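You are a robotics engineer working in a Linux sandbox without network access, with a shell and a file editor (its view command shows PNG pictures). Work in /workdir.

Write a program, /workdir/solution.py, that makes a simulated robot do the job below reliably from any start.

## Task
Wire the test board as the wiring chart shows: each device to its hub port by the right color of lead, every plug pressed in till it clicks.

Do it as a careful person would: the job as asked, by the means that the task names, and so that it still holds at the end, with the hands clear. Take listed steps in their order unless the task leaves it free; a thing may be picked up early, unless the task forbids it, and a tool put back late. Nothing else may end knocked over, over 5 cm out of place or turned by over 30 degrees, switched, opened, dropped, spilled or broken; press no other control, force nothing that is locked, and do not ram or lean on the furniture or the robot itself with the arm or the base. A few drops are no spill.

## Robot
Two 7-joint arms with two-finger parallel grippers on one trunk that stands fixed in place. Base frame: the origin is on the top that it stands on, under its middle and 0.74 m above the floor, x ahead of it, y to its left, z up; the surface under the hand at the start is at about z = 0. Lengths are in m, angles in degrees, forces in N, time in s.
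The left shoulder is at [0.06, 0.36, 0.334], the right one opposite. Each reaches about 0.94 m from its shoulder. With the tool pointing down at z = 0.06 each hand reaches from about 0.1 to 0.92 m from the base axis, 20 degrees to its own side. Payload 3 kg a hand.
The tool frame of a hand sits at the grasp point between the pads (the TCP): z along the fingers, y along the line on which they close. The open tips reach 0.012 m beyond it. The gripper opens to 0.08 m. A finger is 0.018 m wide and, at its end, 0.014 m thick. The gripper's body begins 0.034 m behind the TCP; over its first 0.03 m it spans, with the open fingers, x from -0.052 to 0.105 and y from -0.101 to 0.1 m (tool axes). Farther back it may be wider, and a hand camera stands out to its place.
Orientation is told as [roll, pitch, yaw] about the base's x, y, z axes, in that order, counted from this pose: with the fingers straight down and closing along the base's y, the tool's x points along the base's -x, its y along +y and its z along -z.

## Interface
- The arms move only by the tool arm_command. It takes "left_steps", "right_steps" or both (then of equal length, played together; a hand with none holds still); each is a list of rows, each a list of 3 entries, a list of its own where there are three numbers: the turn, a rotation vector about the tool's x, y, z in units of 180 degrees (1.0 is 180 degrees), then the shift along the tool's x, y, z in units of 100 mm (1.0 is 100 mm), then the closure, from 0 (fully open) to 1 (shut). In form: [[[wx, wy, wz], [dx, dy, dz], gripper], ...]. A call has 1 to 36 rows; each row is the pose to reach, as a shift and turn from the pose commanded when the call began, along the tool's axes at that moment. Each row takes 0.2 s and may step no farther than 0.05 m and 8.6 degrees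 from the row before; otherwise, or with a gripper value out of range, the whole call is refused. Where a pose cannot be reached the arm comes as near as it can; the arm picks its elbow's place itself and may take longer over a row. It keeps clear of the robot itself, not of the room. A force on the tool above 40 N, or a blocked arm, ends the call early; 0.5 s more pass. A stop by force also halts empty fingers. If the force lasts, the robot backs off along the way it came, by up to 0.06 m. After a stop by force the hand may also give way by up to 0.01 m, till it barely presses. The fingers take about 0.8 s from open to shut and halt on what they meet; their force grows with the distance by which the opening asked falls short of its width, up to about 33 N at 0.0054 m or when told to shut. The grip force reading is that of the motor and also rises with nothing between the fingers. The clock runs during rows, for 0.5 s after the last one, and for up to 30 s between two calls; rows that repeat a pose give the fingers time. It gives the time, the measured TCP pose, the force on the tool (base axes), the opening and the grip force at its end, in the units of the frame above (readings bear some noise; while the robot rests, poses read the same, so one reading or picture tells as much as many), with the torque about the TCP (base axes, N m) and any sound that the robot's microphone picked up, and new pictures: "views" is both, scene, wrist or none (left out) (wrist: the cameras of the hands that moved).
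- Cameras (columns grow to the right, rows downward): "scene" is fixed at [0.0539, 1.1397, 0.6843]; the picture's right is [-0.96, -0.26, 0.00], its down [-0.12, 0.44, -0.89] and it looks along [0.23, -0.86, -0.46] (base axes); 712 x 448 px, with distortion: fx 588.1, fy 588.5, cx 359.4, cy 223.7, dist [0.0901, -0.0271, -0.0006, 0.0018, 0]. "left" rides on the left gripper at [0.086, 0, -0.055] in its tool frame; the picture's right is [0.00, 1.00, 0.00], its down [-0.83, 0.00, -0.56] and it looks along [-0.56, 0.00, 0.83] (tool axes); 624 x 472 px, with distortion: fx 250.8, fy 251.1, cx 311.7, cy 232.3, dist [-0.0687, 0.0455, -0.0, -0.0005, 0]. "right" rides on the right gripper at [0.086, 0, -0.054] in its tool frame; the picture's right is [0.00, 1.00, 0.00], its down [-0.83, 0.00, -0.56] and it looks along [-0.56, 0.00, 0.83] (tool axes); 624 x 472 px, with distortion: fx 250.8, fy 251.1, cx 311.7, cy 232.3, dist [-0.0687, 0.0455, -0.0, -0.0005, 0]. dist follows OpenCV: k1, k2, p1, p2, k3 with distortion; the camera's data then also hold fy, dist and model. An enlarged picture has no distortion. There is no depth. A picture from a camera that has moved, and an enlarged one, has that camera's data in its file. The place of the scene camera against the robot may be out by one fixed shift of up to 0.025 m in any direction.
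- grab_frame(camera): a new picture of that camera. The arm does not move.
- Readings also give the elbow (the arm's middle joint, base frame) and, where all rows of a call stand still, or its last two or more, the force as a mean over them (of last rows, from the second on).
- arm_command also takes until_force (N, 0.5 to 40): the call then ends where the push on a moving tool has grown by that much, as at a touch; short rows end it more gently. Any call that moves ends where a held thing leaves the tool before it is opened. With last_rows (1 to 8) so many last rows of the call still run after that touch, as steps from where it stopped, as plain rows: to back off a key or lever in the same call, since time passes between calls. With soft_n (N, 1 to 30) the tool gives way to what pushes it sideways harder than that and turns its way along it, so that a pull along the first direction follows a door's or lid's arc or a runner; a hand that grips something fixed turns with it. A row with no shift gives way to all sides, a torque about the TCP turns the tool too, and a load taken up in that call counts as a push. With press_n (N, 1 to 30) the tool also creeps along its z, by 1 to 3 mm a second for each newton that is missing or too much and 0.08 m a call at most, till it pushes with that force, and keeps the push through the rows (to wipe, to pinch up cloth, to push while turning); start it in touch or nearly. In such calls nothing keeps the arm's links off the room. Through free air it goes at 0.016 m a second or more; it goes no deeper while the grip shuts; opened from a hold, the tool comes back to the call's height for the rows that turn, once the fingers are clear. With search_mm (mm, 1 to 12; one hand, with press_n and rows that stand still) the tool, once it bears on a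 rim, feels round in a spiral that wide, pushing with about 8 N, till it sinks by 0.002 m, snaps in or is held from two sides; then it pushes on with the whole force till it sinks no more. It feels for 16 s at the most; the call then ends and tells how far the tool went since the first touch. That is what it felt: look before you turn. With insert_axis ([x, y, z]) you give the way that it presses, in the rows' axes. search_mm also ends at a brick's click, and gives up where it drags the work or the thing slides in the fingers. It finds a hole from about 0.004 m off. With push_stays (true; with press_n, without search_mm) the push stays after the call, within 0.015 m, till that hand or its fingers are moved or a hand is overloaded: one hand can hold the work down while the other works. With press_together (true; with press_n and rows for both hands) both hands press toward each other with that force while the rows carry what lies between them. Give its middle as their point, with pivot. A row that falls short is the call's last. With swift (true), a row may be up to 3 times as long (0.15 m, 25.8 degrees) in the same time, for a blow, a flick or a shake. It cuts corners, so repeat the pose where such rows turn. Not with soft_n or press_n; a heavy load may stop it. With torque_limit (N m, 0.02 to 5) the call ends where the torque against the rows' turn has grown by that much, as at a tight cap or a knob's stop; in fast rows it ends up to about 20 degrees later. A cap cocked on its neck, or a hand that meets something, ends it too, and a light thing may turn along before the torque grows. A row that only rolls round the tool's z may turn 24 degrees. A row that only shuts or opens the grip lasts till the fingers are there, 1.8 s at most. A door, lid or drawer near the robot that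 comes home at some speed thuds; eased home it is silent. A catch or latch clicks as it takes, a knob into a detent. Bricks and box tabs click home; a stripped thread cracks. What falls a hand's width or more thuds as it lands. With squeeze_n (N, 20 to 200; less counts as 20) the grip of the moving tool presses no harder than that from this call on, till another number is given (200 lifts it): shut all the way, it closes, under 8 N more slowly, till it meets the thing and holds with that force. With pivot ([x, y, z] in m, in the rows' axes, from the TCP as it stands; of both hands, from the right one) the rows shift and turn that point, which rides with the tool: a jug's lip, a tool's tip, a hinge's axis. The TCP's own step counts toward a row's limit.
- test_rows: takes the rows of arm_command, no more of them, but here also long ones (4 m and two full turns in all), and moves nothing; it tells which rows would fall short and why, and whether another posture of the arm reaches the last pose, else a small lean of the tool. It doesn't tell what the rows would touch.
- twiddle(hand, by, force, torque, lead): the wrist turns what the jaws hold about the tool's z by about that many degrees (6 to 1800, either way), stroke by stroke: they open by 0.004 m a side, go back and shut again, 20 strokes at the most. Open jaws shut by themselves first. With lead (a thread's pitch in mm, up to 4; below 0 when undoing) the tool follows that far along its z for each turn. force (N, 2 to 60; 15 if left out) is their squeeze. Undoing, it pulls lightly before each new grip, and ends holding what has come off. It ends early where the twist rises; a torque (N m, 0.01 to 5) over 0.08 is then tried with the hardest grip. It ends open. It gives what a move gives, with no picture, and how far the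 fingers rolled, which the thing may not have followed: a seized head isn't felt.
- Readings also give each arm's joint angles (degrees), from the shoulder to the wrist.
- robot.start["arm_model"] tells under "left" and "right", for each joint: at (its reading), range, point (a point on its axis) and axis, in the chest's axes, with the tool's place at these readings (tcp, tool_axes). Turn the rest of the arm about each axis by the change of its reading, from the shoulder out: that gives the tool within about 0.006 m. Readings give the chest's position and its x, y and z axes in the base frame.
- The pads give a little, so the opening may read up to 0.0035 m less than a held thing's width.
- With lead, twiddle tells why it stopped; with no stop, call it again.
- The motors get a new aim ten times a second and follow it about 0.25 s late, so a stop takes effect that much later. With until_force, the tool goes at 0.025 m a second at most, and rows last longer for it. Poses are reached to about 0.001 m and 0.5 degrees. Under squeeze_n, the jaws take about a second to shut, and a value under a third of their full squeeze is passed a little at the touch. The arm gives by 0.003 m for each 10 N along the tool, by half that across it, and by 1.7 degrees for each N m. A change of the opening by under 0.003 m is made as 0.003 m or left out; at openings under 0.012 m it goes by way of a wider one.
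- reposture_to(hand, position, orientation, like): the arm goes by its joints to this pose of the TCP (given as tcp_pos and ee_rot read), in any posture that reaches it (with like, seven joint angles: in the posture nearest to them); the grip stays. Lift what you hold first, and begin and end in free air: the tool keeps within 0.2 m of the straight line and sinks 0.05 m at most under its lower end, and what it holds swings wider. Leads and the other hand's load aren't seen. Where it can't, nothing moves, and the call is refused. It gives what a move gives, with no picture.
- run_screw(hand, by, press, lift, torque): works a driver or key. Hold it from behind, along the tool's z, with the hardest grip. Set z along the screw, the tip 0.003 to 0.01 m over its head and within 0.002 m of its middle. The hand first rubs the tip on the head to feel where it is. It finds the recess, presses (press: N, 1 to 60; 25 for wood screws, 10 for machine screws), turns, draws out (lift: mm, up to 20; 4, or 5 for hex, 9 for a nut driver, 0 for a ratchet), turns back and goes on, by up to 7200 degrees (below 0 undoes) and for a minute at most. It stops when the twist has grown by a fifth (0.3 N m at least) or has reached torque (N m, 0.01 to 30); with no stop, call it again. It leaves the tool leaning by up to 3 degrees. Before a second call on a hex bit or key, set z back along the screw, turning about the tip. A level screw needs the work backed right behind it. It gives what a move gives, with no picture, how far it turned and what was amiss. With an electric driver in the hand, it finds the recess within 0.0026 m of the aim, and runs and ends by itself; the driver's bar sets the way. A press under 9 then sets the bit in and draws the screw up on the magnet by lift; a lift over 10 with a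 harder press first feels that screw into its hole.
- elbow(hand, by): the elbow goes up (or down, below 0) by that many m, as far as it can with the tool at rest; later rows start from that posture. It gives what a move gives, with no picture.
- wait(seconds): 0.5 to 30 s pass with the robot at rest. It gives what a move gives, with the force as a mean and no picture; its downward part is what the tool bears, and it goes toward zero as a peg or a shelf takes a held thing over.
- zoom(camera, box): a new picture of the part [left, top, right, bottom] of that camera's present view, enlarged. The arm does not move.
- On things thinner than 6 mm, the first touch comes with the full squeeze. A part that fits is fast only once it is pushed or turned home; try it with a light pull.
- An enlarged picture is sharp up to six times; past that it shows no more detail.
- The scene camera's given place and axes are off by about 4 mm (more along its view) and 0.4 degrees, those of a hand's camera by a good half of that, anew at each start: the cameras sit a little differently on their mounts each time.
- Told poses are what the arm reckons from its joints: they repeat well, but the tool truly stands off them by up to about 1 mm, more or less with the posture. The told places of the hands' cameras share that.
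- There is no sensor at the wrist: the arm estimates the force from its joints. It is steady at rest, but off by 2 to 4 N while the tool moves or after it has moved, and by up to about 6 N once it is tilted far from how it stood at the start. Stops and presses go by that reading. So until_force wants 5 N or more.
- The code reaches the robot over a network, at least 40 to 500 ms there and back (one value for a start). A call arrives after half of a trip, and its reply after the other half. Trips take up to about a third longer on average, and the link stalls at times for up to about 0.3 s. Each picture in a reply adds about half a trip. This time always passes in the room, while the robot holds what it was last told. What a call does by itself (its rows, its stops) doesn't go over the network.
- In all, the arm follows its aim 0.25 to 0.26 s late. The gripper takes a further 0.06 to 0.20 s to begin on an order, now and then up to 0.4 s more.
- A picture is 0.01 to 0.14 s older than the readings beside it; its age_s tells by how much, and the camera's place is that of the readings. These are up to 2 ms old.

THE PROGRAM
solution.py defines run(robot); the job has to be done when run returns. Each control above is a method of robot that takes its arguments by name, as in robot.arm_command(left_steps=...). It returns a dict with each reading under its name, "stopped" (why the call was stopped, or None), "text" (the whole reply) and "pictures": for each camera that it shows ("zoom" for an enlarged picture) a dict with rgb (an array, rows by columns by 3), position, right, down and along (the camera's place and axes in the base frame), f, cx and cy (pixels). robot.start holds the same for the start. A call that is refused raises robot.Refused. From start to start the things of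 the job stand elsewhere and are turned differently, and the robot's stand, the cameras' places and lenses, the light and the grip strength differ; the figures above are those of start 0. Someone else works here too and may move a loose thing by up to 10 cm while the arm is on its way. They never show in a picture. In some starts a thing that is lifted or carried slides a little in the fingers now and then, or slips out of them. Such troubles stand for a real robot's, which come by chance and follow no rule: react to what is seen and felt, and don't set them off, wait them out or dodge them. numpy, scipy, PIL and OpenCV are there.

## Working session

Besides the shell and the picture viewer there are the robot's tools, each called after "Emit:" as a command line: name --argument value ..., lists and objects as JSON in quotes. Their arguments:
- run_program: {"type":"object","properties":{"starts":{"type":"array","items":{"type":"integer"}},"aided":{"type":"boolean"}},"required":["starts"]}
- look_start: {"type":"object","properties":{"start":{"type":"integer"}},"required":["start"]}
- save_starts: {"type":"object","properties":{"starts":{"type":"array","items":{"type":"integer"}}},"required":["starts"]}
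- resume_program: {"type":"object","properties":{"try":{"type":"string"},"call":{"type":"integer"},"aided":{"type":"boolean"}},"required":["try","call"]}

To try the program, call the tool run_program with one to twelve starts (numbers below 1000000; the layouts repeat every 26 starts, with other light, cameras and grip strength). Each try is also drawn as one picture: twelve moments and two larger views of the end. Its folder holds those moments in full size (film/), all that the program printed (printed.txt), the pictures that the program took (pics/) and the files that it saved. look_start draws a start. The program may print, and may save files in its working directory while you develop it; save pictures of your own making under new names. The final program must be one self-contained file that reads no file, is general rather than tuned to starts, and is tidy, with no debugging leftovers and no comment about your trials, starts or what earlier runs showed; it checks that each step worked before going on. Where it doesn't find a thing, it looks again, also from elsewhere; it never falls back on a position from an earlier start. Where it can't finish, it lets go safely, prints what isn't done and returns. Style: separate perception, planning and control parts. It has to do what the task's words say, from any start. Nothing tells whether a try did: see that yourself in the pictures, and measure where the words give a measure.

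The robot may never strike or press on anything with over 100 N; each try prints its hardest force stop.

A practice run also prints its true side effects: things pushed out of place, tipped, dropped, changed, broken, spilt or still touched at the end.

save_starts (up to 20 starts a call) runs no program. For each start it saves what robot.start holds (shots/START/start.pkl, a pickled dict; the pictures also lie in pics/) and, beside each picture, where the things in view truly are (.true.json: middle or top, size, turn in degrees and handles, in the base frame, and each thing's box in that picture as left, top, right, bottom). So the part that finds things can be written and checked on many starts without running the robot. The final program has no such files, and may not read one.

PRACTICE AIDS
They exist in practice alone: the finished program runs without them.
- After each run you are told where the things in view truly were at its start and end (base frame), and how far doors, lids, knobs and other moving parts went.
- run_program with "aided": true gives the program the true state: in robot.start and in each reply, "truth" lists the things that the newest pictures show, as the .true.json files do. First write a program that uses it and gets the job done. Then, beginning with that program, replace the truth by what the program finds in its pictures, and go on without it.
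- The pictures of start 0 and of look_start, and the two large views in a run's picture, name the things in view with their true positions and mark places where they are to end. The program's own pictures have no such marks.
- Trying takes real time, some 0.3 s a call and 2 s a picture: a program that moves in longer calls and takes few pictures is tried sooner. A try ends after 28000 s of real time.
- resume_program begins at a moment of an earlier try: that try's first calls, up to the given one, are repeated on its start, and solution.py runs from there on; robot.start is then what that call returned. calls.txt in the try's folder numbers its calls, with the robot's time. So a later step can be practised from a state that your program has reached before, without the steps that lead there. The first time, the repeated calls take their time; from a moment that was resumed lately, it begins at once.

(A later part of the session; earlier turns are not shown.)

```bash
cd /workdir; cat src/e_planner.py
```

```text
OPEN, WIDE, NARROW = 0.074, 0.036, 0.024  # openings of the fingers
NUT_GRIP, BODY_GRIP = 0.011, 0.035  # how far behind its tip the two hands hold a plug
PICK_STANDOFF, TAKE_STANDOFF, CATCH_STANDOFF, HOLE_STANDOFF = 0.12, 0.07, 0.08, 0.06
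TETHER = 0.22  # how far a hand may take a plug from the cable exit of its mate
PARKED = np.array([-47.0, -40, 0, 120, 0, 100, -45])
SWAP_COST = 7  # of passing a lead to the other hand first, in the units of Reach.cost
UPRIGHT = Plug(BODY_GRIP * UP, UP)  # a plug as the taking hand holds it, in tool axes


@dataclass
class Reach:
    """A way for an arm to reach a pose; it goes the last stretch straight, from `ready`."""
    hand: str
    pose: np.ndarray
    joints: np.ndarray
    ready: np.ndarray
    cost: float
    opening: float = WIDE


@dataclass
class Escort:
    """A way to bring a plug down while the other hand minds its mate, which it caught hanging."""
    cost: float
    catching: Reach
    path: np.ndarray  # postures, from the one for the catch on
    end: Reach


@dataclass
class Load:
    """What a hand carries: a plug in tool axes, with the rest of its lead hanging or tied."""
    plug: Plug
    hanging: bool = False
    anchor: np.ndarray = None

    @property
    def tail_side(self):
        """Toward which side of the tool's x the cable leaves the hand."""
        return 1 if self.plug.axis[0] < -0.3 else -1

    def hanging_nut(self, poses):
        """Where the nut of the other plug hangs, for one tool pose or for several."""
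        rotation, position = poses[..., :3, :3], poses[..., :3, 3]
        bend = angle_between(rotation @ self.plug.axis, UP)[..., None] / 180
        drop = CABLE_LENGTH + PLUG_LENGTH - NUT_GRIP - 0.043 * bend ** 1.5
        return position + rotation @ self.plug.at(PLUG_LENGTH) + 0.04 * bend * self.tail_side * flat(rotation[..., 0]) - drop * UP

    def balls(self, poses):
        """Balls around the rest of the lead, for each of the tool's poses."""
        ends = self.hanging_nut(poses) if self.hanging else np.tile(self.anchor, (len(poses), 1))
        rears = poses[:, :3, 3] + poses[:, :3, :3] @ self.plug.at(PLUG_LENGTH)
        centres = rears[:, None] + np.array([0.35, 0.55, 0.77, 1.0])[:, None] * (ends - rears)[:, None]
        return np.concatenate([centres, np.full((*centres.shape[:2], 1), 0.025)], axis=-1)


def is_held_by_nut(held):
    """Whether a plug lies across the fingers with its body free for the other hand."""
    return -30 < np.degrees(np.arctan2(held.axis[2], held.axis[0])) < 17 and 0.004 < held.tip @ held.axis < 0.0165


def is_held_upright(held):
    """Whether a plug points along the fingers and stands out far enough to be pressed in."""
    return angle_between(held.axis, UP) < 22 and 0.026 < held.tip @ held.axis < 0.046


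def taking_pose(plug, giver_pose):
    """Where a hand must be to take a plug over from behind, with its camera toward the giver."""
    fingers = giver_pose[:3, 2]
    along = unit(plug.axis - max(plug.axis @ fingers - 0.05, 0) * fingers)
    grip = max(BODY_GRIP, (plug.tip - giver_pose[:3, 3]) @ plug.axis + 0.0225)
    return pose_of(axes_from(along, -fingers), plug.at(grip))


def pose_for(held, plug, side):
    """The tool pose that brings a held plug to a place, with the tool's x toward `side`."""
    rotation = axes_from(plug.axis, side) @ axes_from(held.axis, [1, 0, 0]).T
    return pose_of(rotation, plug.tip - rotation @ held.tip)


class Planner:
    def __init__(self, start, bench):
        self.arms = {hand: Arm(hand, start) for hand in HANDS}
        self.bench = bench

    def shape(self, hand, joints, opening=WIDE):
        arm, joints = self.arms[hand], np.atleast_2d(joints)
        return np.concatenate([arm.balls(joints), carried(arm.tool(joints), finger_balls(opening))], axis=1)

    def clearance(self, hand, joints, other_joints=PARKED, opening=WIDE, load=None):
        """For each posture, how far the arm and its load keep from the bench and the robot."""
        arm, other = self.arms[hand], self.arms[OTHER[hand]]
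        shape, tool = self.shape(hand, joints, opening), arm.tool(joints)
        robot = np.vstack([other.foot, self.shape(OTHER[hand], other_joints)[0]])
        gaps = [np.min((shape[..., 2] - shape[..., 3])[:, :len(Arm.SHAPE)], axis=1)]
        if load is not None:
            shape = np.concatenate([shape, carried(tool, load.plug.balls())], axis=1)
        if load is not None and load.hanging:
            lead = load.balls(tool)
            gaps += [gap_between(lead, self.bench.arches()) + 0.01, lead[:, -1, 2] - 0.03]
            shape = np.concatenate([shape, lead], axis=1)
        outer = shape[:, Arm.FROM_WRIST:]
        gaps += [self.bench.clearance(shape[:, 3:]), gap_between(shape[:, 3:], robot), gap_between(outer, arm.foot),
                 gap_between(outer, shape[:, :Arm.NEAR_SHOULDER])]
        return np.min(gaps, axis=0)

    def reaches(self, hand, poses, costs, standoff=0.0, least=0.02, opening=WIDE, load=None, swivels=(0,), other=PARKED):
        """The ways to reach any of the poses from this far back along the tool, the best first."""
        arm, poses = self.arms[hand], np.reshape(poses, (-1, 4, 4))
        index, joints = arm.postures(poses, swivels)
        if len(index) == 0:
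            return []
        ready, reached = arm.solve(np.array([backed_off(pose, standoff) for pose in poses[index]]), joints, 8)
        near, far = (self.clearance(hand, posture, other, opening, load) for posture in (joints, ready))
        cost = (np.broadcast_to(costs, len(poses))[index] + np.maximum(arm.strain(joints), arm.strain(ready))
                + 2 * np.maximum(1 - (np.minimum(near, far) - least) / 0.015, 0) ** 2)
        usable = reached & (np.minimum(near, far) >= least) & (np.abs(ready - joints).max(axis=1) < 45)
        return [Reach(hand, poses[index[i]], joints[i], ready[i], cost[i], opening) for i in np.argsort(cost) if usable[i]]

    def route(self, hand, start, goal, other_joints, load=None, other_load=None):
        """Postures that lead from start to goal when the joints go evenly from each to the next."""
        arm, cables = self.arms[hand], self.bench.arches()
        if other_load is not None:
            cables = np.vstack([cables, other_load.balls(self.arms[OTHER[hand]].tool(other_joints[None]))[0]])
        shares = np.linspace(0, 1, 33)[:, None]
        even, swell = start + shares * (goal - start), np.sin(np.pi * shares)
        ends = arm.tool(even[[0, -1]])[:, :3, 3]
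        least = min(0.015, self.clearance(hand, even[[0, -1]], other_joints, load=load).min() - 0.004)

        def cost(path):
            tool = arm.tool(path)[:, :3, 3]
            gaps = self.clearance(hand, path, other_joints, load=load)
            stretch = np.zeros(len(path)) if load is None or load.anchor is None else np.linalg.norm(tool - load.anchor, axis=1)
            if (gaps.min() < least or stretch.max() > max(TETHER, stretch[0], stretch[-1]) + 0.01
                    or tool[:, 2].min() < min(0.1, ends[:, 2].min() - 0.005) or np.abs(tool[:, 1]).max() > 0.68):
                return np.inf
            brushes = gap_between(self.shape(hand, path)[:, Arm.NEAR_SHOULDER:], cables)
            return (np.linalg.norm(np.diff(tool, axis=0), axis=1).sum() + np.abs(np.diff(path, axis=0)).max(axis=1).sum() / 500
                    + 3 * np.mean(np.maximum(1 - gaps / 0.05, 0) ** 2) + np.mean(np.maximum(0.5 - brushes / 0.04, 0)))

        paths = [even]
        for bulge in product((0, 0.08), (0,), (0, 0.06, 0.14)):
            poses = arm.tool(even)
            poses[:, :3, 3] = ends[0] + shares * (ends[1] - ends[0]) + swell * bulge
            path, reached = arm.solve(poses, even, 10)
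            if reached[1:-1].all() and np.abs(np.diff(path, axis=0)).max() < 20:
                paths.append(np.vstack([start, path[1:-1], goal]))
        costs = [cost(path) for path in paths]
        dice = np.random.default_rng(0)
        while len(paths) < 300 and (np.isinf(min(costs)) or 10 < len(paths) < 40):
            detour = dice.normal(0, 8 + len(paths) / 10, 7) * [1, 1, 0.5, 1, 1, 1, 1] * swell ** dice.uniform(0.6, 1.4)
            paths.append(np.clip(even + detour, np.minimum(arm.low + 3, even), np.maximum(arm.high - 3, even)))
            costs.append(cost(paths[-1]))
        if np.isinf(min(costs)):
            raise Trouble(f"no clear route for the {hand} arm")
        path = paths[int(np.argmin(costs))]
        return self.corners(hand, path, np.clip(0.4 * self.clearance(hand, path, other_joints, load=load), 0.004, 0.05 if load is None else 0.02))

    def corners(self, hand, path, leeway):
        """As few of a path's postures as keep the arm within the leeway of that path."""
        arm, kept = self.arms[hand], [0]
        centres, tool = arm.balls(path)[..., :3], arm.tool(path)[:, :3, 3]
        while kept[-1] < len(path) - 1:
            first = kept[-1]
            for last in range(len(path) - 1, first, -1):
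                part, count = slice(first, last + 1), last - first + 1
                off = np.linalg.norm(arm.balls(np.linspace(path[first], path[last], count))[..., :3] - centres[part], axis=2)
                bow = np.linalg.norm(np.linspace(tool[first], tool[last], count) - tool[part], axis=1).max()
                sag = min(tool[first, 2], tool[last, 2]) - tool[part, 2].min()
                if np.all(off.max(axis=1) <= leeway[part]) and bow < 0.12 and sag < 0.02:
                    break
            kept.append(last)
        return path[kept[1:]]

    def grasps(self, hand, colour, plug, any_way=False):
        """Ways to pick a plug up by its nut.  With any_way, also ways that only serve to shift it."""
        bench = self.bench
        others = [other.balls() for plugs in bench.loose.values() for other in plugs
                  if np.linalg.norm(other.middle - plug.middle) > 0.01]
        others = np.vstack([np.zeros((0, 4))] + others)
        cables = balls(np.vstack(list(bench.cables.values())), CABLE_RADIUS)
        forward = unit(flat(plug.axis))
        grip = plug.at(BODY_MIDDLE if any_way else NUT_GRIP)
        skews = (0, -30, 30, -60, 60, 180, -150, 150, -120, 120) if any_way else (0, -14, 14)
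        found = []
        for opening, aside in ((0.05, 0),) if any_way else ((WIDE, 0), (NARROW, 0), (NARROW, 0.003), (NARROW, -0.003)):
            fingers = finger_balls(opening)
            swept = balls([[x, y, 0.006] for x in (-0.006, 0.006) for y in np.linspace(-1, 1, 9) * (opening / 2 + 0.011)], 0.005)
            poses, costs = [], []
            for skew, lean in product(skews, (0, 11, 22, -6)):
                rotation = axes_from(-UP, turn(UP, skew) @ forward) @ turn([0, 1, 0], -lean)
                depth = 0.012 * abs(rotation[2, 2]) + 0.009 * abs(rotation[2, 0])
                floor = bench.height_under(grip + box_grid([-0.02, -0.02, 0], [0.02, 0.02, 0], 0.02)).max()
                pose = pose_of(rotation, grip + aside * rotation[:, 1] - 0.006 * rotation[:, 2])
                pose = shifted(pose, max(floor + 0.0015 + depth - pose[2, 3], 0) * UP)
                snags = gap_between(carried(pose[None], swept), cables)[0] < 0
                if snags:
                    pose = shifted(pose, np.clip(floor + 0.0045 + depth - pose[2, 3], 0, 0.003) * UP)
                room = gap_between(carried(pose[None], fingers), others)[0]
                if room > -0.004 and unplace(pose, grip)[2] < 0.0115:
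                    poses.append(pose)
                    costs.append((lean / (20 if lean > 0 else 6)) ** 2 + abs((skew + 90) % 180 - 90) / 7 + 4 * snags
                                 + (opening == NARROW) * 0.5 + abs(aside) * 200 + max(1 - room / 0.004, 0) * 2)
            if poses:
                found += self.reaches(hand, poses, costs, PICK_STANDOFF, 0.003, opening, swivels=(0, -30, 30))
        return sorted(found, key=lambda reach: reach.cost)

    def lifts(self, hand, joints, load):
        """Postures in which a lead that was picked up hangs free."""
        pose = self.arms[hand].tool(joints)
        inward = unit(flat(self.bench.board.middle - pose[:3, 3]))
        steps = list(product((0, 0.06, 0.12, 0.2), (0, 0.06, 0.12), (0.41, 0.47, 0.55)))
        poses = [pose_of(pose[:3, :3], flat(pose[:3, 3]) + inward * a + [b, 0, z]) for a, b, z in steps]
        found = self.reaches(hand, poses, [10 * (a + b + z) for a, b, z in steps], load=load, swivels=(joints[2],))
        return [reach for reach in found if abs(reach.joints[6] - joints[6]) < 100]

    def handovers(self, giver, start, load):
        """Pairs of reaches that bring the two hands together in a V, the best first."""
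        taker, board = OTHER[giver], self.bench.board
        across = np.array([0.0, 1.0 if taker == "left" else -1.0, 0.0])
        if load.anchor is None:
            places = [np.array(place_) for place_ in product((0.32, 0.4), (-0.06, 0.0, 0.06), (0.48, 0.57))]
        else:
            aims = product((0.0, 0.3, 0.6), (-0.35, 0.0, 0.35), (1.0,))
            places = [load.anchor + (TETHER - 0.015) * unit(aim) for aim in aims]
        poses, costs = [], []
        for position, swing, lean, slope in product(places, (-25, 0, 25), (0, 18, 36), (32, 45, 58)):
            frame = turn(UP, swing) @ turn([0, 1, 0], lean)
            axis = frame @ (-np.cos(np.radians(slope)) * across - np.sin(np.radians(slope)) * UP)
            fingers = axes_from(axis, frame @ -UP)
            rotation = fingers @ axes_from(load.plug.axis, UP).T
            pose = pose_of(rotation, position)
            hang = -UP if load.anchor is None else unit(load.anchor - place(pose, load.plug.at(PLUG_LENGTH + 0.03)))
            poses.append(pose)
            costs.append((fingers[:, 1] @ hang / 0.25) ** 2 + max(hang @ axis - 0.75, 0) * 6
                         + np.linalg.norm(position - board.middle) * 2)
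        givings = self.reaches(giver, poses, costs, 0.0, 0.025, load=load)
        givings = sorted(givings, key=lambda reach: reach.cost + np.abs(reach.joints - start).max() / 200)[:150]
        takings = [taking_pose(load.plug.placed(giving.pose), giving.pose) for giving in givings]
        pairs = []
        for taking in self.reaches(taker, takings, 0.0, TAKE_STANDOFF, 0.025) if takings else []:
            giving = givings[int(np.argmin([np.abs(pose - taking.pose).sum() for pose in takings]))]
            a, b = self.shape(giver, giving.joints), self.shape(taker, taking.joints)
            gap = min(gap_between(a[:, :-len(Arm.HAND) - 6], b)[0], gap_between(a, b[:, :-len(Arm.HAND) - 6])[0])
            brush = gap_between(np.concatenate([a, b], axis=1), self.bench.arches())[0]
            if gap > 0.02:
                pairs.append((giving.cost + taking.cost + max(1 - brush / 0.03, 0), giving, taking))
        return [pair[1:] for pair in sorted(pairs, key=lambda pair: pair[0])]

    def insertions(self, hand, hole, toward, held=UPRIGHT):
        """Ways to press a held plug into a hole with its cable leaving about `toward` a point."""
        seat = self.bench.seated_plug(hole)
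        sides = [heading(self.bench.board.yaw + yaw) for yaw in range(0, 360, 15)]
        turns = np.array([0.0 if toward is None else angle_between(-side, flat(toward - seat.tip)) for side in sides])
        poses = np.array([pose_for(held, seat, side) for side in sides])
        return self.reaches(hand, poses[turns < 115], (turns[turns < 115] / 50) ** 2, HOLE_STANDOFF, 0.002, NARROW)

    def catchings(self, hand, beside):
        """Ways to take a hanging plug by its nut, a little above and to one side of a point."""
        outward = -90 if hand == "right" else 90
        options = list(product(outward + np.arange(-90, 91, 15), (-40, -20, 0, 20, 40), (0.13, 0.155)))
        poses = [pose_of(axes_from(-heading(yaw + skew), -UP), beside + 0.13 * heading(yaw) + rise * UP) for yaw, skew, rise in options]
        costs = [(skew / 40) ** 2 + 20 * (rise - 0.13) for _, skew, rise in options]
        found = self.reaches(hand, poses, costs, CATCH_STANDOFF, 0.012, OPEN, swivels=(0, -30, 30))
        for reach in found:
            brush = gap_between(self.shape(hand, [reach.joints, reach.ready]), self.bench.arches()).min()
            reach.cost += max(-brush / 0.015, 0)
        return sorted(found, key=lambda reach: reach.cost)

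    def escort(self, ends, held):
        """The best way to one of these reaches, all for the same spot, with a lead that hangs."""
        if not ends:
            return None
        hand, spot, load = ends[0].hand, ends[0].pose[:3, 3], Load(held)
        arm, best = self.arms[hand], None
        pairs = [(catching.cost + end.cost + (off / 30) ** 2, catching, end)
                 for catching, end in product(self.catchings(OTHER[hand], spot)[:60], ends)
                 if (off := angle_between(flat(catching.pose[:3, 3] - spot), load.tail_side * end.pose[:3, 0])) < 50]
        for cost, catching, end in sorted(pairs, key=lambda pair: pair[0])[:60]:
            if best is not None and cost > best.cost:
                break
            last = backed_off(end.pose, HOLE_STANDOFF)
            lift = catching.pose[:3, 3] - load.hanging_nut(last)
            poses = np.array([shifted(last, lift * [aside, aside, up]) for aside, up in ((1, 1), (0.3, 0.8), (0, 0.55), (0, 0.3))])
            path, reached = arm.solve(poses, np.tile(end.ready, (len(poses), 1)))
            path = np.vstack([path, end.ready])
            if not reached.all() or np.abs(np.diff(path, axis=0)).max() > 50:
                continue
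            shapes = self.shape(hand, np.vstack([path, end.joints]))
            room = min(*(gap_between(shapes, other).min() for other in self.shape(OTHER[hand], [catching.joints, catching.ready])),
                       self.clearance(hand, path, catching.joints).min() + 0.01)
            cost += arm.strain(path).max() / 2 + 2 * max(1 - room / 0.05, 0)
            if room > 0.025 and (best is None or cost < best.cost):
                best = Escort(cost, catching, path, end)
        return best

    def swap(self, hand, held):
        """An escort that ends in free air, so that the lead can be left to the other hand."""
        escorts = []
        for y in (-0.06, 0.0, 0.06):
            poses = [pose_of(axes_from(-UP, heading(yaw)), [0.3, y, 0.28]) for yaw in range(0, 360, 15)]
            escorts.append(self.escort(self.reaches(hand, poses, 0.0, HOLE_STANDOFF), held))
        return min(filter(None, escorts), key=lambda escort: escort.cost, default=None)

    def wiring(self, hand, holes, seated_hole=None, held=UPRIGHT):
        """What it costs a hand to fill a lead's open holes, the one to begin with, and its escort or insertion."""
        options = [(np.inf, None, None)]
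        if seated_hole is not None:
            insertions = self.insertions(hand, holes[0], self.bench.cable_exit(seated_hole), held)
            options += [(insertion.cost, holes[0], insertion) for insertion in insertions]
        else:
            for first, second in (holes, holes[::-1]):
                later = self.insertions(hand, second, self.bench.cable_exit(first))
                escort = self.escort(self.insertions(hand, first, None, held), held) if later else None
                options += [(escort.cost + later[0].cost, first, escort)] if escort else []
        return min(options, key=lambda option: option[0])

    def layings(self, hand, load):
        """Ways to lay a held plug down where either hand can pick it up again, the best first."""
        bench = self.bench
        others = np.vstack([balls(points, 0) for points in bench.cables.values()]
                           + [plug.balls() for plugs in bench.loose.values() for plug in plugs])
        pitch = np.degrees(np.arctan2(load.plug.axis[2], abs(load.plug.axis[0]))) * -load.tail_side
        poses, costs = [], []
        for x, y, yaw in product((0.13, 0.16, 0.33, 0.42), np.arange(-0.36, 0.37, 0.04), range(0, 360, 30)):
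            pose = pose_of(axes_from(-UP, heading(yaw)) @ turn([0, 1, 0], np.clip(pitch, -15, 15)), [x, y, 0.0])
            pose = shifted(pose, max(0.018, 0.012 - load.plug.placed(pose).at(np.array([0, PLUG_LENGTH]))[:, 2].min()) * UP)
            tail = load.tail_side * heading(yaw)
            toward = tail if load.anchor is None else flat(load.anchor - pose[:3, 3])
            if load.anchor is None or (np.linalg.norm(toward) < TETHER and angle_between(tail, toward) < 70):
                plug = load.plug.placed(pose).balls()
                poses.append(pose)
                costs.append(4 * max(1 - gap_between(plug, others) / 0.06, 0) + 4 * max(1 - bench.clearance(plug) / 0.06, 0)
                             + 4 * max(1 - bench.clearance(balls(pose[:3, 3] - 0.09 * tail + 0.065 * UP, 0.02)) / 0.03, 0)
                             + 5 * abs(y) + (tail @ unit(flat(bench.board.middle - pose[:3, 3])) < 0.3) * 2)
        best = np.argsort(costs)[:80]
        return self.reaches(hand, np.array(poses)[best], np.array(costs)[best], 0.08, 0.004) if poses else []
```

```bash
cd /workdir; sed -n 1,270p src/f_control.py
```

```text
# ======================================================================================
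# Control
# ======================================================================================

class Rig:
    """The robot's calls, in terms of poses and finger openings."""

    def __init__(self, robot):
        self.robot = robot
        self.state = robot.start
        self.closure = {hand: 1 - WIDE / 0.08 for hand in HANDS}

    def pose(self, hand):
        rotation = Rotation.from_euler("xyz", self.state[f"{hand}_ee_rot"], degrees=True).as_matrix()
        return pose_of(rotation @ TOOL_DOWN, self.state[f"{hand}_tcp_pos"])

    def joints(self, hand):
        return np.array(self.state[f"{hand}_joint angles"], float)

    def holds(self, hand):
        return self.closure[hand] == 1 and self.state[f"{hand}_finger_gap"] > 0.008

    def call(self, control, **arguments):
        try:
            self.state = {**self.state, "heard": "", **getattr(self.robot, control)(**arguments)}
        except self.robot.Refused as refusal:
            raise Trouble(f"the robot refused {control}: {refusal}") from None
        dev_call(self, control, arguments)  # DEV
        return self.state

    def rows(self, hand, steps, **options):
        """Play (rotation vector, shift) steps, counted from where the tool is."""
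        rows = [[(spin / np.pi).tolist(), (shift * 10).tolist(), float(self.closure[hand])] for spin, shift in steps]
        return self.call("arm_command", **{f"{hand}_steps": rows}, **options)

    def line(self, hand, pose, stride=0.025, **options):
        """Take the tool straight to a pose and let it settle there."""
        spin, shift = pose_step(self.pose(hand), pose)
        count = int(np.clip(np.ceil(max(np.linalg.norm(shift) / stride, np.degrees(np.linalg.norm(spin)) / 6)), 1, 35))
        shares = np.append(np.arange(1, count + 1) / count, 1)
        return self.rows(hand, [(spin * share, shift * share) for share in shares], **options)

    def stay(self, hand, count=2, **options):
        return self.rows(hand, [(np.zeros(3), np.zeros(3))] * count, **options)

    def set_fingers(self, hand, opening):
        closure = 1 - opening / 0.08
        if closure != self.closure[hand]:
            self.closure[hand] = closure
            self.stay(hand, 3)

    def glide(self, hand, poses):
        """Take the tool through poses that lie close together."""
        for first in range(0, len(poses), 20):
            part = list(poses[first:first + 20])
            if self.rows(hand, [pose_step(self.pose(hand), pose) for pose in part + part[-1:]])["stopped"]:
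                break

    def reposture(self, hand, pose, joints):
        """Go to a posture by the joints.  Tells whether the robot took the order."""
        angles = roll_pitch_yaw(pose[:3, :3] @ TOOL_DOWN)
        try:
            self.call("reposture_to", hand=hand, position=pose[:3, 3].tolist(), orientation=angles, like=joints.tolist())
        except Trouble:
            dev_note("refused", joints.round())  # DEV
            return False
        return True

    def wait(self, seconds):
        self.call("wait", seconds=seconds)

    def snapshot(self, hand):
        return self.call("grab_frame", camera=hand)["pictures"][hand]


class Job:
    """Surveys the bench, then connects one plug after the other."""

    def __init__(self, robot):
        self.rig = Rig(robot)
        self.bench = Bench()
        self.planner = Planner(robot.start, self.bench)
        self.gains, self.mounts = {}, {hand: np.eye(4) for hand in HANDS}
        self.boards = {}  # the board's pose as each arm reckons it
        self.wires = []
        self.wire = None  # the one in hand
        self.held = {}  # hand -> plug in its axes, in the order in which they were gripped
        self.setbacks = {colour: 0 for colour in LEAD_HUES}

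    # ---- what is known ---------------------------------------------------------------

    def holes(self, wire):
        return [self.bench.board.port_hole(wire.port), self.bench.board.device_hole(wire.device)]

    def open_holes(self, wire):
        return [hole for hole in self.holes(wire) if hole not in self.bench.seated]

    def seated_hole(self, wire):
        return next((hole for hole in self.holes(wire) if hole in self.bench.seated), None)

    def load(self, hand):
        if hand not in self.held:
            return None
        other, hole = OTHER[hand], self.seated_hole(self.wire)
        if other in self.held:
            return Load(self.held[hand], anchor=place(self.rig.pose(other), self.held[other].at(PLUG_LENGTH)))
        return Load(self.held[hand], hole is None, None if hole is None else self.bench.cable_exit(hole))

    def check_grips(self):
        for hand in list(self.held):
            if not self.rig.holds(hand):
                del self.held[hand]
                raise Trouble(f"the {self.wire.colour} plug slipped out of the {hand} hand")

    # ---- moving ----------------------------------------------------------------------

    def is_at(self, hand, joints):
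        spin, shift = pose_step(self.rig.pose(hand), self.planner.arms[hand].tool(joints))
        return np.abs(joints - self.rig.joints(hand)).max() < 8 and np.linalg.norm(shift) < 0.003 and np.linalg.norm(spin) < 0.02

    def follow(self, hand, postures):
        arm = self.planner.arms[hand]
        for joints in postures:
            pose = arm.tool(joints)
            if not self.rig.reposture(hand, pose, joints):
                self.rig.glide(hand, arm.sweep(self.rig.joints(hand), joints))
            stopped = self.rig.state["stopped"]
            self.check_grips()
            if stopped or np.linalg.norm(self.rig.pose(hand)[:3, 3] - pose[:3, 3]) > 0.01:
                raise Trouble(f"the {hand} arm did not get through: {stopped}")

    def travel(self, hand, joints, load=None):
        if not self.is_at(hand, joints):
            self.follow(hand, self.planner.route(hand, self.rig.joints(hand), joints, self.rig.joints(OTHER[hand]),
                                                 load or self.load(hand), self.load(OTHER[hand])))

    def park(self, hand):
        self.travel(hand, PARKED)

    def move_straight(self, hand, pose, tolerance=0.003, **options):
        for _ in range(2):
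            stopped = self.rig.line(hand, pose, **options)["stopped"]
            self.check_grips()
            spin, shift = pose_step(self.rig.pose(hand), pose)
            if max(np.linalg.norm(shift), 0.08 * np.linalg.norm(spin)) < tolerance:
                return
            if stopped:
                break
        raise Trouble(f"the {hand} hand fell short of its aim: {stopped}")

    def go_and_look(self, hand, poses, costs=0.0):
        """Go to the best of the poses that can be reached, and take a picture."""
        now, other = self.rig.joints(hand), self.rig.joints(OTHER[hand])
        reaches = self.planner.reaches(hand, poses, costs, least=0.025, other=other)
        if not reaches:
            raise Trouble(f"the {hand} hand cannot get to where it should look from")
        self.travel(hand, min(reaches, key=lambda reach: reach.cost + np.abs(reach.joints - now).max() / 100).joints)
        return self.look(hand)

    # ---- looking ---------------------------------------------------------------------

    def look(self, hand, pause=0.5):
        self.rig.wait(pause)
        data = self.rig.snapshot(hand)
        if hand not in self.gains:
            self.gains[hand] = white_balance(Picture(data))
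        fingers = carried(self.rig.pose(hand)[None], finger_balls(self.rig.state[f"{hand}_finger_gap"]))[0]
        other = self.planner.shape(OTHER[hand], self.rig.joints(OTHER[hand]))[0]
        blockers = np.vstack([fingers, other] + [arm.foot for arm in self.planner.arms.values()])
        picture = Picture(data, self.gains[hand], self.mounts[hand], blockers)
        dev_picture(self, hand, picture, data)  # DEV
        return picture

    def overview(self, hand, ahead=0.0, inward=0.0):
        """A picture of one half of the bench."""
        side = 1 if hand == "left" else -1
        return self.go_and_look(hand, pose_of(turn([0, 1, 0], 15) @ TOOL_DOWN, [0.38 + ahead, side * (0.27 - inward), 0.42]))

    def survey(self):
        """Find the board and the chart, read the chart and calibrate the hands' cameras."""
        for hand in HANDS:
            pose = self.rig.pose(hand)
            self.move_straight(hand, shifted(pose, [-0.03, 0.0, max(0.42 - pose[2, 3], 0.0)]), 0.02)
        for hand in HANDS:
            self.park(OTHER[hand])
            board = self.locate_board(hand)
            if not self.wires:
                self.locate_chart(hand)
            self.calibrate_camera(hand, board)
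        self.find_leads()

    def locate_board(self, hand):
        for ahead, inward in ((-0.03, 0.27), (0.0, 0.1), (0.05, 0.37), (0.1, 0.2)):
            board = find_board(self.overview(hand, ahead, inward))
            if board is not None:
                self.bench.board = self.bench.board or board
                return board
        raise Trouble("the test board is not to be seen")

    def locate_chart(self, hand):
        y = self.bench.board.middle[1]
        for position, pitch in (((0.36, y, 0.4), -15), ((0.38, y - 0.12, 0.45), -10), ((0.38, y + 0.12, 0.45), -10),
                                ((0.33, y, 0.5), -20)):
            picture = self.go_and_look(hand, pose_of(turn([0, 1, 0], pitch) @ TOOL_DOWN, position))
            chart = find_chart(picture)
            wires = chart and read_chart(picture, chart)
            if wires:
                self.bench.chart, self.wires = chart, wires
                return
        raise Trouble("the wiring chart cannot be read")

    def calibrate_camera(self, hand, board):
        side, sightings = 1 if hand == "left" else -1, []
        for yaw, height in ((0, 0.17), (-100, 0.15), (-190, 0.17), (30, 0.2), (-60, 0.13)):
            poses = [pose_of(turn(UP, side * yaw) @ TOOL_DOWN, flat(board.middle) + [ahead, 0, height]) for ahead in (0, 0.03)]
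            picture = self.go_and_look(hand, poses, [0, 1])
            rings = find_rings(picture, board if sightings else find_board(picture) or board)
            if len(rings) < 6:
                continue
            sightings.append((picture, rings))
            board, self.mounts[hand], misses = calibrate(sightings, board)
            dev_note("calibrate", hand, board.pose[:3, 3], board.yaw, len(rings), np.median(misses), misses.max(), self.mounts[hand][:3, 3])  # DEV
            if len(sightings) >= 3 and np.median(misses) < 1.5:
                self.boards[hand] = self.bench.board = board
                return
        raise Trouble(f"the {hand} camera does not make out the sockets")

    def missing(self, colour):
        """How many plugs of a lead are neither seated nor known to lie somewhere."""
        return 2 - list(self.bench.seated.values()).count(colour) - len(self.bench.loose[colour])

    def find_leads(self, colours=tuple(LEAD_HUES)):
        """Look over the bench till all loose plugs of these leads are found."""
        for colour in colours:
            self.bench.loose[colour] = []
        for ahead, inward in ((0.0, 0.0), (-0.05, 0.25), (0.0, -0.2), (0.12, 0.0)):
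            for hand in HANDS[::-1]:
                if ahead or inward:
                    self.park(OTHER[hand])
                picture = self.overview(hand, ahead, inward)
                note_bins(self.bench, picture)
                note_leads(self.bench, picture, self.rig.pose(hand)[:3, 3], 0.33)
            if not any(self.missing(colour) for colour in colours):
                return

    # ---- handling a plug -------------------------------------------------------------

    def approach(self, grasp, colour, plug, any_way=False):
        """Go over a plug and look again, till the grasp that was planned suits what is seen."""
        hand = grasp.hand
        for _ in range(4):
            self.rig.set_fingers(hand, grasp.opening)
            self.travel(hand, grasp.ready)
            far = self.look(hand)
            note_leads(self.bench, far, plug.middle, 0.16)
            plug = min(self.bench.loose[colour], key=lambda seen: np.linalg.norm(seen.middle - plug.middle), default=None)
            options = [] if plug is None else self.planner.grasps(hand, colour, plug, any_way)
            if not options:
                raise Trouble(f"the {colour} plug is not where the {hand} hand can pick it up")
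            here = self.rig.joints(hand)
            grasp = min(options, key=lambda option: option.cost + np.abs(option.ready - here).max() / 20)
            if np.abs(grasp.ready - here).max() > 15 or not far.shows(plug.middle, 100):
                continue
            self.rig.set_fingers(hand, grasp.opening)
            self.move_straight(hand, backed_off(grasp.pose, 0.045))
            near = self.look(hand)
            views = [(picture, picture.lead_tint(colour)) for picture in (far, near)]
            seen = fit_plug(views, plug, UP, (0.003, 0.01, 0.01, 5, 20))
```

```bash
cd /workdir; sed -n 270,520p src/f_control.py; cat dev/hooks.py dev/main_full.py dev/main_x.py dev/build.py dev/lay.py dev/mont.py
```

```text
            seen = fit_plug(views, plug, UP, (0.003, 0.01, 0.01, 5, 20))
            dev_plug(self, "near", colour, seen)  # DEV
            if seen.match > 0.6 and np.linalg.norm(seen.middle - plug.middle) < 0.012:
                self.bench.loose[colour] = [seen if known is plug else known for known in self.bench.loose[colour]]
                options = self.planner.grasps(hand, colour, seen, any_way)
                options = [option for option in options if np.abs(option.joints - grasp.joints).max() < 20]
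                if options:
                    return options[0], seen
            self.move_straight(hand, backed_off(grasp.pose, PICK_STANDOFF))
        raise Trouble(f"the {colour} plug could not be made out well enough")

    def grip(self, hand, plug, behind_tip):
        """Shut the fingers on a plug, and note how it must lie between them."""
        self.rig.set_fingers(hand, 0.0)
        if not self.rig.holds(hand):
            raise Trouble(f"the {hand} hand missed the {self.wire.colour} plug")
        self.held[hand] = between_pads(plug.seen_from(self.rig.pose(hand)), behind_tip)

    def let_go(self, hand, opening, distance):
        self.held.pop(hand, None)
        self.rig.set_fingers(hand, opening)
        self.move_straight(hand, backed_off(self.rig.pose(hand), distance), 0.02)

    def measure_held(self, hand, second_view=None):
        """Look how the plug lies in a hand.  Returns how far its tip has moved there."""
        pictures = [self.look(hand)] + ([] if second_view is None else [second_view])
        self.check_grips()
        pose, before = self.rig.pose(hand), self.held[hand]
        plug = fit_held_plug(pictures, self.wire.colour, before.placed(pose), pose)
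        dev_plug(self, "held " + hand, self.wire.colour, plug, pose)  # DEV
        if plug.match < 0.5:
            raise Trouble(f"the {self.wire.colour} plug cannot be made out in the {hand} hand")
        self.held[hand] = plug.seen_from(pose)
        return np.linalg.norm(self.held[hand].tip - before.tip)

    def pick(self, grasp, plug, any_way):
        """Pick a plug up from the bench."""
        hand, colour = grasp.hand, self.wire.colour
        self.park(OTHER[hand])
        grasp, plug = self.approach(grasp, colour, plug, any_way)
        self.rig.set_fingers(hand, grasp.opening)
        self.move_straight(hand, backed_off(grasp.pose, 0.02))
        self.move_straight(hand, grasp.pose, stride=0.005, until_force=9)
        self.bench.loose[colour], self.bench.cables[colour] = [], np.zeros((0, 3))
        self.grip(hand, plug, BODY_MIDDLE if any_way else NUT_GRIP)
        self.move_straight(hand, backed_off(grasp.pose, 0.07), 0.02)
        self.measure_held(hand)

    def lift(self, hand):
        """Raise a lead that has no end in a socket till it hangs free."""
        load, pose = self.load(hand), self.rig.pose(hand)
        if load.hanging and load.hanging_nut(pose)[2] < 0.07:
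            lifts = self.planner.lifts(hand, self.rig.joints(hand), load)
            if not lifts:
                raise Trouble(f"there is no room to lift the {self.wire.colour} lead")
            self.travel(hand, lifts[0].joints, Load(load.plug))

    def hand_over(self, giver):
        """Pass a plug that is held by its nut to the other hand, which takes it from behind."""
        taker = OTHER[giver]
        self.rig.set_fingers(taker, WIDE)
        self.park(taker)
        self.lift(giver)
        pairs = self.planner.handovers(giver, self.rig.joints(giver), self.load(giver))
        if not pairs:
            raise Trouble(f"the hands cannot meet with the {self.wire.colour} plug")
        giving, taking = pairs[0]
        self.travel(giver, giving.joints)
        self.travel(taker, taking.ready)
        self.measure_held(giver, self.look(taker))
        plug = self.held[giver].placed(self.rig.pose(giver))
        pose = taking_pose(plug, self.rig.pose(giver))
        if not is_held_by_nut(self.held[giver]) or angle_between(pose[:3, 2], taking.pose[:3, 2]) > 15:
            raise Trouble(f"the {self.wire.colour} plug has slid in the {giver} hand")
        self.move_straight(taker, backed_off(pose, 0.045))
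        self.move_straight(taker, pose, stride=0.01, until_force=10)
        self.grip(taker, plug, BODY_GRIP)
        self.let_go(giver, WIDE, 0.08)
        self.measure_held(taker, self.look(giver))

    def watch_hanging(self, hand, pose):
        """The pose for taking a hanging plug, from looks at several moments of its swing."""
        nuts = []
        for pause in (0.5, 0.8, 1.1, 0.65, 0.95):
            plug = find_hanging_plug(self.look(hand, pause), self.wire.colour, pose[:3, 3], pose[:3, 2])
            if plug is not None:
                dev_plug(self, "hanging", self.wire.colour, plug, pose)  # DEV
                nuts.append(plug.at(NUT_GRIP))
            if len(nuts) == 3:
                break
        if not nuts:
            raise Trouble(f"the hanging {self.wire.colour} plug is not to be seen")
        return pose_of(pose[:3, :3], np.mean(nuts, axis=0) - 0.002 * pose[:3, 2])

    def catch(self, escort):
        """Hold the lead out, and take its hanging plug by the nut with the other hand."""
        hand, holder, pose = escort.catching.hand, escort.end.hand, escort.catching.pose
        self.rig.set_fingers(hand, OPEN)
        self.park(hand)
        self.lift(holder)
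        self.travel(holder, escort.path[0])
        self.travel(hand, escort.catching.ready)
        for calming in (12, 5, 8, 12):
            self.move_straight(hand, backed_off(pose, 0.045))
            self.rig.wait(calming)
            self.check_grips()
            pose = self.watch_hanging(hand, pose)
            self.move_straight(hand, pose, stride=0.015)
            self.rig.set_fingers(hand, 0.0)
            if self.rig.holds(hand):
                self.held[hand] = Plug(NUT_GRIP * SIDEWAYS + 0.002 * UP, SIDEWAYS)
                self.measure_held(hand)
                if is_held_by_nut(self.held[hand]) and abs(self.held[hand].at(NUT_GRIP)[2] - 0.002) < 0.007:
                    return
            self.held.pop(hand, None)
            self.rig.set_fingers(hand, OPEN)
        raise Trouble(f"the {hand} hand cannot catch the hanging {self.wire.colour} plug")

    def swap(self, hand):
        """Leave a hanging lead to the other hand, which takes it by the nut of its lower plug."""
        escort = self.planner.swap(hand, self.held[hand])
        if escort is None:
            raise Trouble(f"the {self.wire.colour} lead cannot be passed on")
        self.catch(escort)
        self.follow(hand, [*escort.path[1:], escort.end.joints])
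        self.held.pop(hand)
        self.rig.set_fingers(hand, OPEN)
        self.move_straight(hand, shifted(self.rig.pose(hand), 0.05 * (UP - unit(flat(escort.catching.pose[:3, 3] - escort.end.pose[:3, 3])))))

    def lay_down(self, hand):
        self.park(OTHER[hand])
        self.lift(hand)
        load = self.load(hand)
        layings = self.planner.layings(hand, load)
        if not layings:
            raise Trouble(f"there is no room to lay the {self.wire.colour} plug down")
        self.travel(hand, layings[0].ready, Load(load.plug, anchor=load.anchor))
        self.move_straight(hand, layings[0].pose, stride=0.01, until_force=9)
        self.let_go(hand, WIDE, PICK_STANDOFF)

    def aim(self, hand, hole, side):
        """Bring the pin right over the hole.  Returns the tool's pose for the seated plug."""
        seat = Plug(self.boards[hand].holes[hole] - PIN_LENGTH * UP, -UP)
        for _ in range(3):
            self.move_straight(hand, shifted(pose_for(self.held[hand], seat, side), (PIN_LENGTH + 0.022) * UP))
            moved = self.measure_held(hand)
            if not is_held_upright(self.held[hand]):
                raise Trouble(f"the {self.wire.colour} plug has slid in the {hand} hand")
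            if moved < 0.004:
                break
        return pose_for(self.held[hand], seat, side)

    def press_in(self, hand, seat):
        """Feel for the hole and press the plug home.  Tells whether it clicked."""
        def height():
            return self.rig.pose(hand)[2, 3] - seat[2, 3]

        def clicked():
            return any(sound in str(self.rig.state["heard"]) for sound in ("snap", "click"))

        self.move_straight(hand, shifted(seat, (PIN_LENGTH + 0.005) * UP))
        self.rig.line(hand, shifted(seat, -0.002 * UP), stride=0.003, until_force=6)
        dev_note("touch", height())  # DEV
        if not clicked() and height() > 0.008:
            self.rig.stay(hand, 3, press_n=15, search_mm=5, insert_axis=(-seat[2, :3]).tolist())
            dev_note("searched", height(), self.rig.pose(hand)[:3, 3] - seat[:3, 3])  # DEV
        for depth in (0.006, 0.009):
            if clicked() or height() > 0.008:
                break
            self.rig.line(hand, shifted(self.rig.pose(hand), -(height() + depth) * UP), stride=0.003)
            dev_note("pressed", height(), self.rig.state[hand + "_force"], self.rig.state.get("heard"))  # DEV
        return clicked()

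    def insert(self, insertion, hole):
        hand = insertion.hand
        for _ in range(3):
            if self.press_in(hand, self.aim(hand, hole, insertion.pose[:3, 0])):
                self.bench.seated[hole] = self.wire.colour
                self.let_go(hand, NARROW, 0.1)
                return
            self.move_straight(hand, shifted(self.rig.pose(hand), 0.025 * UP))
        raise Trouble(f"the {self.wire.colour} plug does not click in")

    def plug_in(self, hand, hole, plan):
        """Put an upright plug into its hole, by an escort or by a plain insertion."""
        if isinstance(plan, Escort):
            self.catch(plan)
            self.follow(hand, plan.path[1:])
            self.insert(plan.end, hole)
        else:
            self.park(OTHER[hand])
            self.travel(hand, plan.ready)
            self.insert(plan, hole)

    # ---- the whole job ---------------------------------------------------------------

    def wiring(self, hand, wire, held=UPRIGHT):
        return self.planner.wiring(hand, self.open_holes(wire), self.seated_hole(wire), held)

    def fetch(self):
        """Pick up the plug that is cheapest to go on with; a lead that is begun comes first."""
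        wires = [wire for wire in self.wires if self.open_holes(wire)]
        lost = [wire.colour for wire in wires if self.missing(wire.colour)]
        if lost:
            self.find_leads(lost)
        options = []
        for wire in wires:
            wiring = {hand: self.wiring(hand, wire)[0] for hand in HANDS}
            onward = {hand: min(wiring[OTHER[hand]], SWAP_COST + wiring[hand]) for hand in HANDS}
            extra = 5 * self.setbacks[wire.colour] - 20 * (self.seated_hole(wire) is not None)
            for hand, plug, any_way in product(HANDS, self.bench.loose[wire.colour], (False, True)):
                for grasp in self.planner.grasps(hand, wire.colour, plug, any_way)[:1]:
                    cost = grasp.cost + extra + (SWAP_COST + onward[OTHER[hand]] if any_way else onward[hand])
                    options.append((cost, wire, grasp, plug, any_way))
        dev_note("fetch", ['%.1f %s %s %s %d' % (s[0], s[1].colour, s[2].hand, s[3].middle[:2].round(3), s[4]) for s in sorted(options, key=lambda s: s[0])[:4]])  # DEV
        if not options:
            raise Trouble("no plug can be picked up")
        _, self.wire, grasp, plug, any_way = min(options, key=lambda option: option[0])
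        self.pick(grasp, plug, any_way)

    def advance(self):
        """Take the next step, going by what the hands hold."""
        dev_step(self)  # DEV
        if not self.held:
            return self.fetch()
        (hand, held), = self.held.items()
        if is_held_upright(held):
            _, hole, plan = self.wiring(hand, self.wire, held)
            if plan is not None:
                return self.plug_in(hand, hole, plan)
        elif is_held_by_nut(held):
            cost = self.wiring(OTHER[hand], self.wire)[0]
            if cost < np.inf and cost <= SWAP_COST + self.wiring(hand, self.wire)[0]:
                return self.hand_over(hand)
        return self.swap(hand) if self.load(hand).hanging else self.lay_down(hand)

    def wire_up(self):
        while any(self.open_holes(wire) for wire in self.wires):
            self.advance()


def run(robot):
    job = Job(robot)
    try:
        dev_main(job)  # DEV
        job.survey()
        job.wire_up()
    except Trouble as trouble:
        print("Not done:", trouble)
    dev_end(job)  # DEV


import pickle, time as _time, os, json
np.set_printoptions(precision=4, suppress=True, linewidth=200)
DEV = dict(n=0, pics=[], truth=[], t0=_time.process_time(), log=open('log.txt', 'w'), job=None)
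def dev_log(*a):
    print(*a, file=DEV['log'], flush=True)
def dev_note(*a):
    dev_log('   ', *[round(x, 4) if isinstance(x, float) else x for x in a])
def dev_call(rig, control, arguments):
    DEV['n'] += 1
    s = rig.state
    if 'truth' in s and s.get('pictures'):
        t = s['truth']; DEV['truth'] = t['things'] if isinstance(t, dict) else t
    if control in ('wait', 'grab_frame', 'zoom'): return
    h = arguments.get('hand') or ('left' if 'left_steps' in arguments else 'right')
    extra = [l for l in s['text'].split('\n') if l.strip() and not l.startswith(('left_', 'right_', 'chest', 'time', 'left joints', 'right joints'))]
    opts = {k: v for k, v in arguments.items() if k in ('until_force', 'press_n', 'search_mm')}
    dev_log(DEV['n'], 't%.0f' % s['time'], control[:3], h[0], s[h + '_tcp_pos'], [round(v) for v in s[h + '_joint angles']], 'F', s[h + '_force'], 'gap', s[h + '_finger_gap'], opts or '', s['stopped'] or '', ' '.join(extra)[:200])
def dev_picture(job, hand, picture, data):
    k = len(DEV['pics'])
    cv2.imwrite('p%03d.png' % k, data['rgb'][:, :, ::-1])
    DEV['pics'].append(dict(data={a: b for a, b in data.items() if a != 'rgb'}, hand=hand, gains=job.gains[hand], mount=job.mounts[hand], pose=job.rig.pose(hand), blockers=picture.blockers, truth=DEV['truth'], call=DEV['n']))
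    dev_log('    pic', k, hand, 'call', DEV['n'])
def dev_plug(job, tag, colour, plug, pose=None):
    txt = ''
    ts = [t for t in DEV['truth'] if t['name'] == colour + ' plug']
    if ts:
        t = min(ts, key=lambda t: np.linalg.norm(t['centre'] - plug.at(0.0265)))
        txt = 'err %s tilt %s/%.1f' % (((plug.at(0.0265) - t['centre']) * 1000).round(1), t.get('tilt'), angle_between(plug.axis, -UP))
    p = plug if pose is None else plug.seen_from(pose)
    dev_log('   ', tag, colour, 'm%.2f' % plug.match, 'tip', (p.tip * 1000).round(1), 'axis', p.axis.round(3), txt)
def dev_dump(job, name):
    b = job.bench
    pickle.dump(dict(board=(b.board.pose[:3, 3], b.board.yaw), chart=b.chart.pose, bins=b.bins, seated=dict(b.seated), cables=dict(b.cables),
        loose={c: [(p.tip, p.axis, p.match) for p in v] for c, v in b.loose.items()}, wires=[(w.colour, w.device, w.port) for w in job.wires],
        gains=job.gains, mounts=job.mounts, boards={h: (x.pose[:3, 3], x.yaw) for h, x in job.boards.items()}, closure=dict(job.rig.closure), held={h: (p.tip, p.axis) for h, p in job.held.items()}, wire=job.wire and job.wire.colour, setbacks=dict(job.setbacks),
        start={k: v for k, v in DEV['start'].items() if k != 'pictures'}), open(name, 'wb'))
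def dev_end(job):
    pickle.dump(DEV['pics'], open('pics.pkl', 'wb'))
    try: dev_dump(job, 'bench.pkl')
    except Exception as e: dev_log('no dump', e)
    print('calls', DEV['n'], 'pics', len(DEV['pics']), 'cpu %.0f' % (_time.process_time() - DEV['t0']), 'seated', len(job.bench.seated))
def dev_load(job, path):
    D = pickle.load(open(path, 'rb')); b = job.bench
    DEV['start'] = D['start']
    b.board = Board(*D['board']); b.chart = Chart(0, 0, 0); b.chart.pose = D['chart']; b.bins = D['bins']; b.seated = D['seated']; b.cables = D['cables']
    b.loose = {c: [Plug(*p) for p in v] for c, v in D['loose'].items()}
    job.wires = [Wire(*w) for w in D['wires']]; job.gains = D['gains']; job.mounts = D['mounts']; job.boards = {h: Board(*v) for h, v in D['boards'].items()}
    job.rig.closure = D['closure']; job.held = {h: Plug(*p) for h, p in D.get('held', {}).items()}
    job.wire = next((w for w in job.wires if w.colour == D.get('wire')), None); job.setbacks = D.get('setbacks', job.setbacks)
def dev_step(job):
    dev_dump(job, 'step%03d.pkl' % DEV['n'])
    dev_log('STEP call', DEV['n'], 't%.0f' % job.rig.state['time'], job.wire and job.wire.colour, {h: ((p.tip * 1000).round(1), p.axis.round(2)) for h, p in job.held.items()}, job.bench.seated)
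_run = run
def run(robot):
    if 'arm_model' not in robot.start:
        robot.start = {**pickle.load(open('/workdir/shots/0/start.pkl', 'rb')), **robot.start}
    _run(robot)
def dev_main(job):
    DEV['start'] = job.rig.robot.start
def dev_main(job):
    dev_load(job, '/workdir/runs/024_start8/bench.pkl')
    for k in range(2):
        job.advance()
    job.park('left'); job.park('right')
    for h in HANDS: job.overview(h, -0.05, 0.25); job.park(h)
    raise Trouble('end')
import sys, glob
src = ''.join(open(f).read() for f in sorted(glob.glob('/workdir/src/[a-z]_*.py')))
mode = sys.argv[1]
if mode == 'final':
    src = ''.join(l for l in src.splitlines(True) if not l.rstrip().endswith('# DEV'))
else:
    src += open('/workdir/dev/hooks.py').read() + open(f'/workdir/dev/main_{mode}.py').read()
compile(src, 'solution.py', 'exec')
open('/workdir/solution.py', 'w').write(src)
print(len(src.splitlines()), 'lines')
import sys,pickle,json,time,glob
exec(''.join(open(f).read() for f in sorted(glob.glob('/workdir/src/[a-e]_*.py'))))
np.set_printoptions(precision=3,suppress=True,linewidth=170)
def layout(i):
    s=pickle.load(open(f'/workdir/shots/{i}/start.pkl','rb'))
    T=[]
    for c in ('scene','left','right'):
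        for t in json.load(open(f'/workdir/shots/{i}/pics/000_{c}.true.json'))['things']:
            if not any(u['name']==t['name'] and u.get('centre')==t.get('centre') for u in T): T.append(t)
    return s,T
def rundir(prefix): return sorted(glob.glob('/workdir/runs/'+prefix+'*'),key=lambda d:(d[:17],len(d)))[-1] if prefix!='last' else sorted(glob.glob('/workdir/runs/*'))[-1]
def load_pic(d,k):
    m=pickle.load(open(d+'/pics.pkl','rb'))[k]; data=dict(m['data'],rgb=cv2.imread(d+'/p%03d.png'%k)[:,:,::-1])
    p=Picture(data,m['gains'],m['mount'],m['blockers']); p.meta=m; return p
def load_bench(d,name='bench.pkl'):
    D=pickle.load(open(d+'/'+name,'rb')); b=Bench(); b.board=Board(*D['board']); b.chart=Chart(0,0,0); b.chart.pose=D['chart']; b.bins=D['bins']; b.seated=D['seated']; b.cables=D['cables']
    b.loose={c:[Plug(*p) for p in v] for c,v in D['loose'].items()}
    return b,D
import sys, cv2, numpy as np, glob, os
def montage(files, cols, w=None, out='/workdir/view/a.png', crop=None):
    ims=[]
    for f in files:
        im=cv2.imread(f)
        if im is None: continue
        if crop: im=im[crop[1]:crop[3],crop[0]:crop[2]]
        w=w or im.shape[1]
        im=cv2.resize(im,(w,int(im.shape[0]*w/im.shape[1])),interpolation=cv2.INTER_AREA)
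        cv2.putText(im,os.path.basename(f)[:-4],(4,14),0,0.45,(0,255,255),1); ims.append(im)
    h=max(i.shape[0] for i in ims)
    ims=[np.pad(i,((0,h-i.shape[0]),(0,0),(0,0))) for i in ims]
    while len(ims)%cols: ims.append(np.zeros_like(ims[0]))
    cv2.imwrite(out,np.vstack([np.hstack(ims[i:i+cols]) for i in range(0,len(ims),cols)]))
if __name__=='__main__':
    d=sorted(glob.glob('/workdir/runs/*'))[-1] if sys.argv[1]=='last' else sorted(glob.glob('/workdir/runs/'+sys.argv[1]+'*'))[-1]
    fs=[]
    for n in sys.argv[4:]: fs+=sorted(glob.glob(d+'/'+n+'.png'))
    montage(fs,int(sys.argv[2]),int(sys.argv[3]))
```

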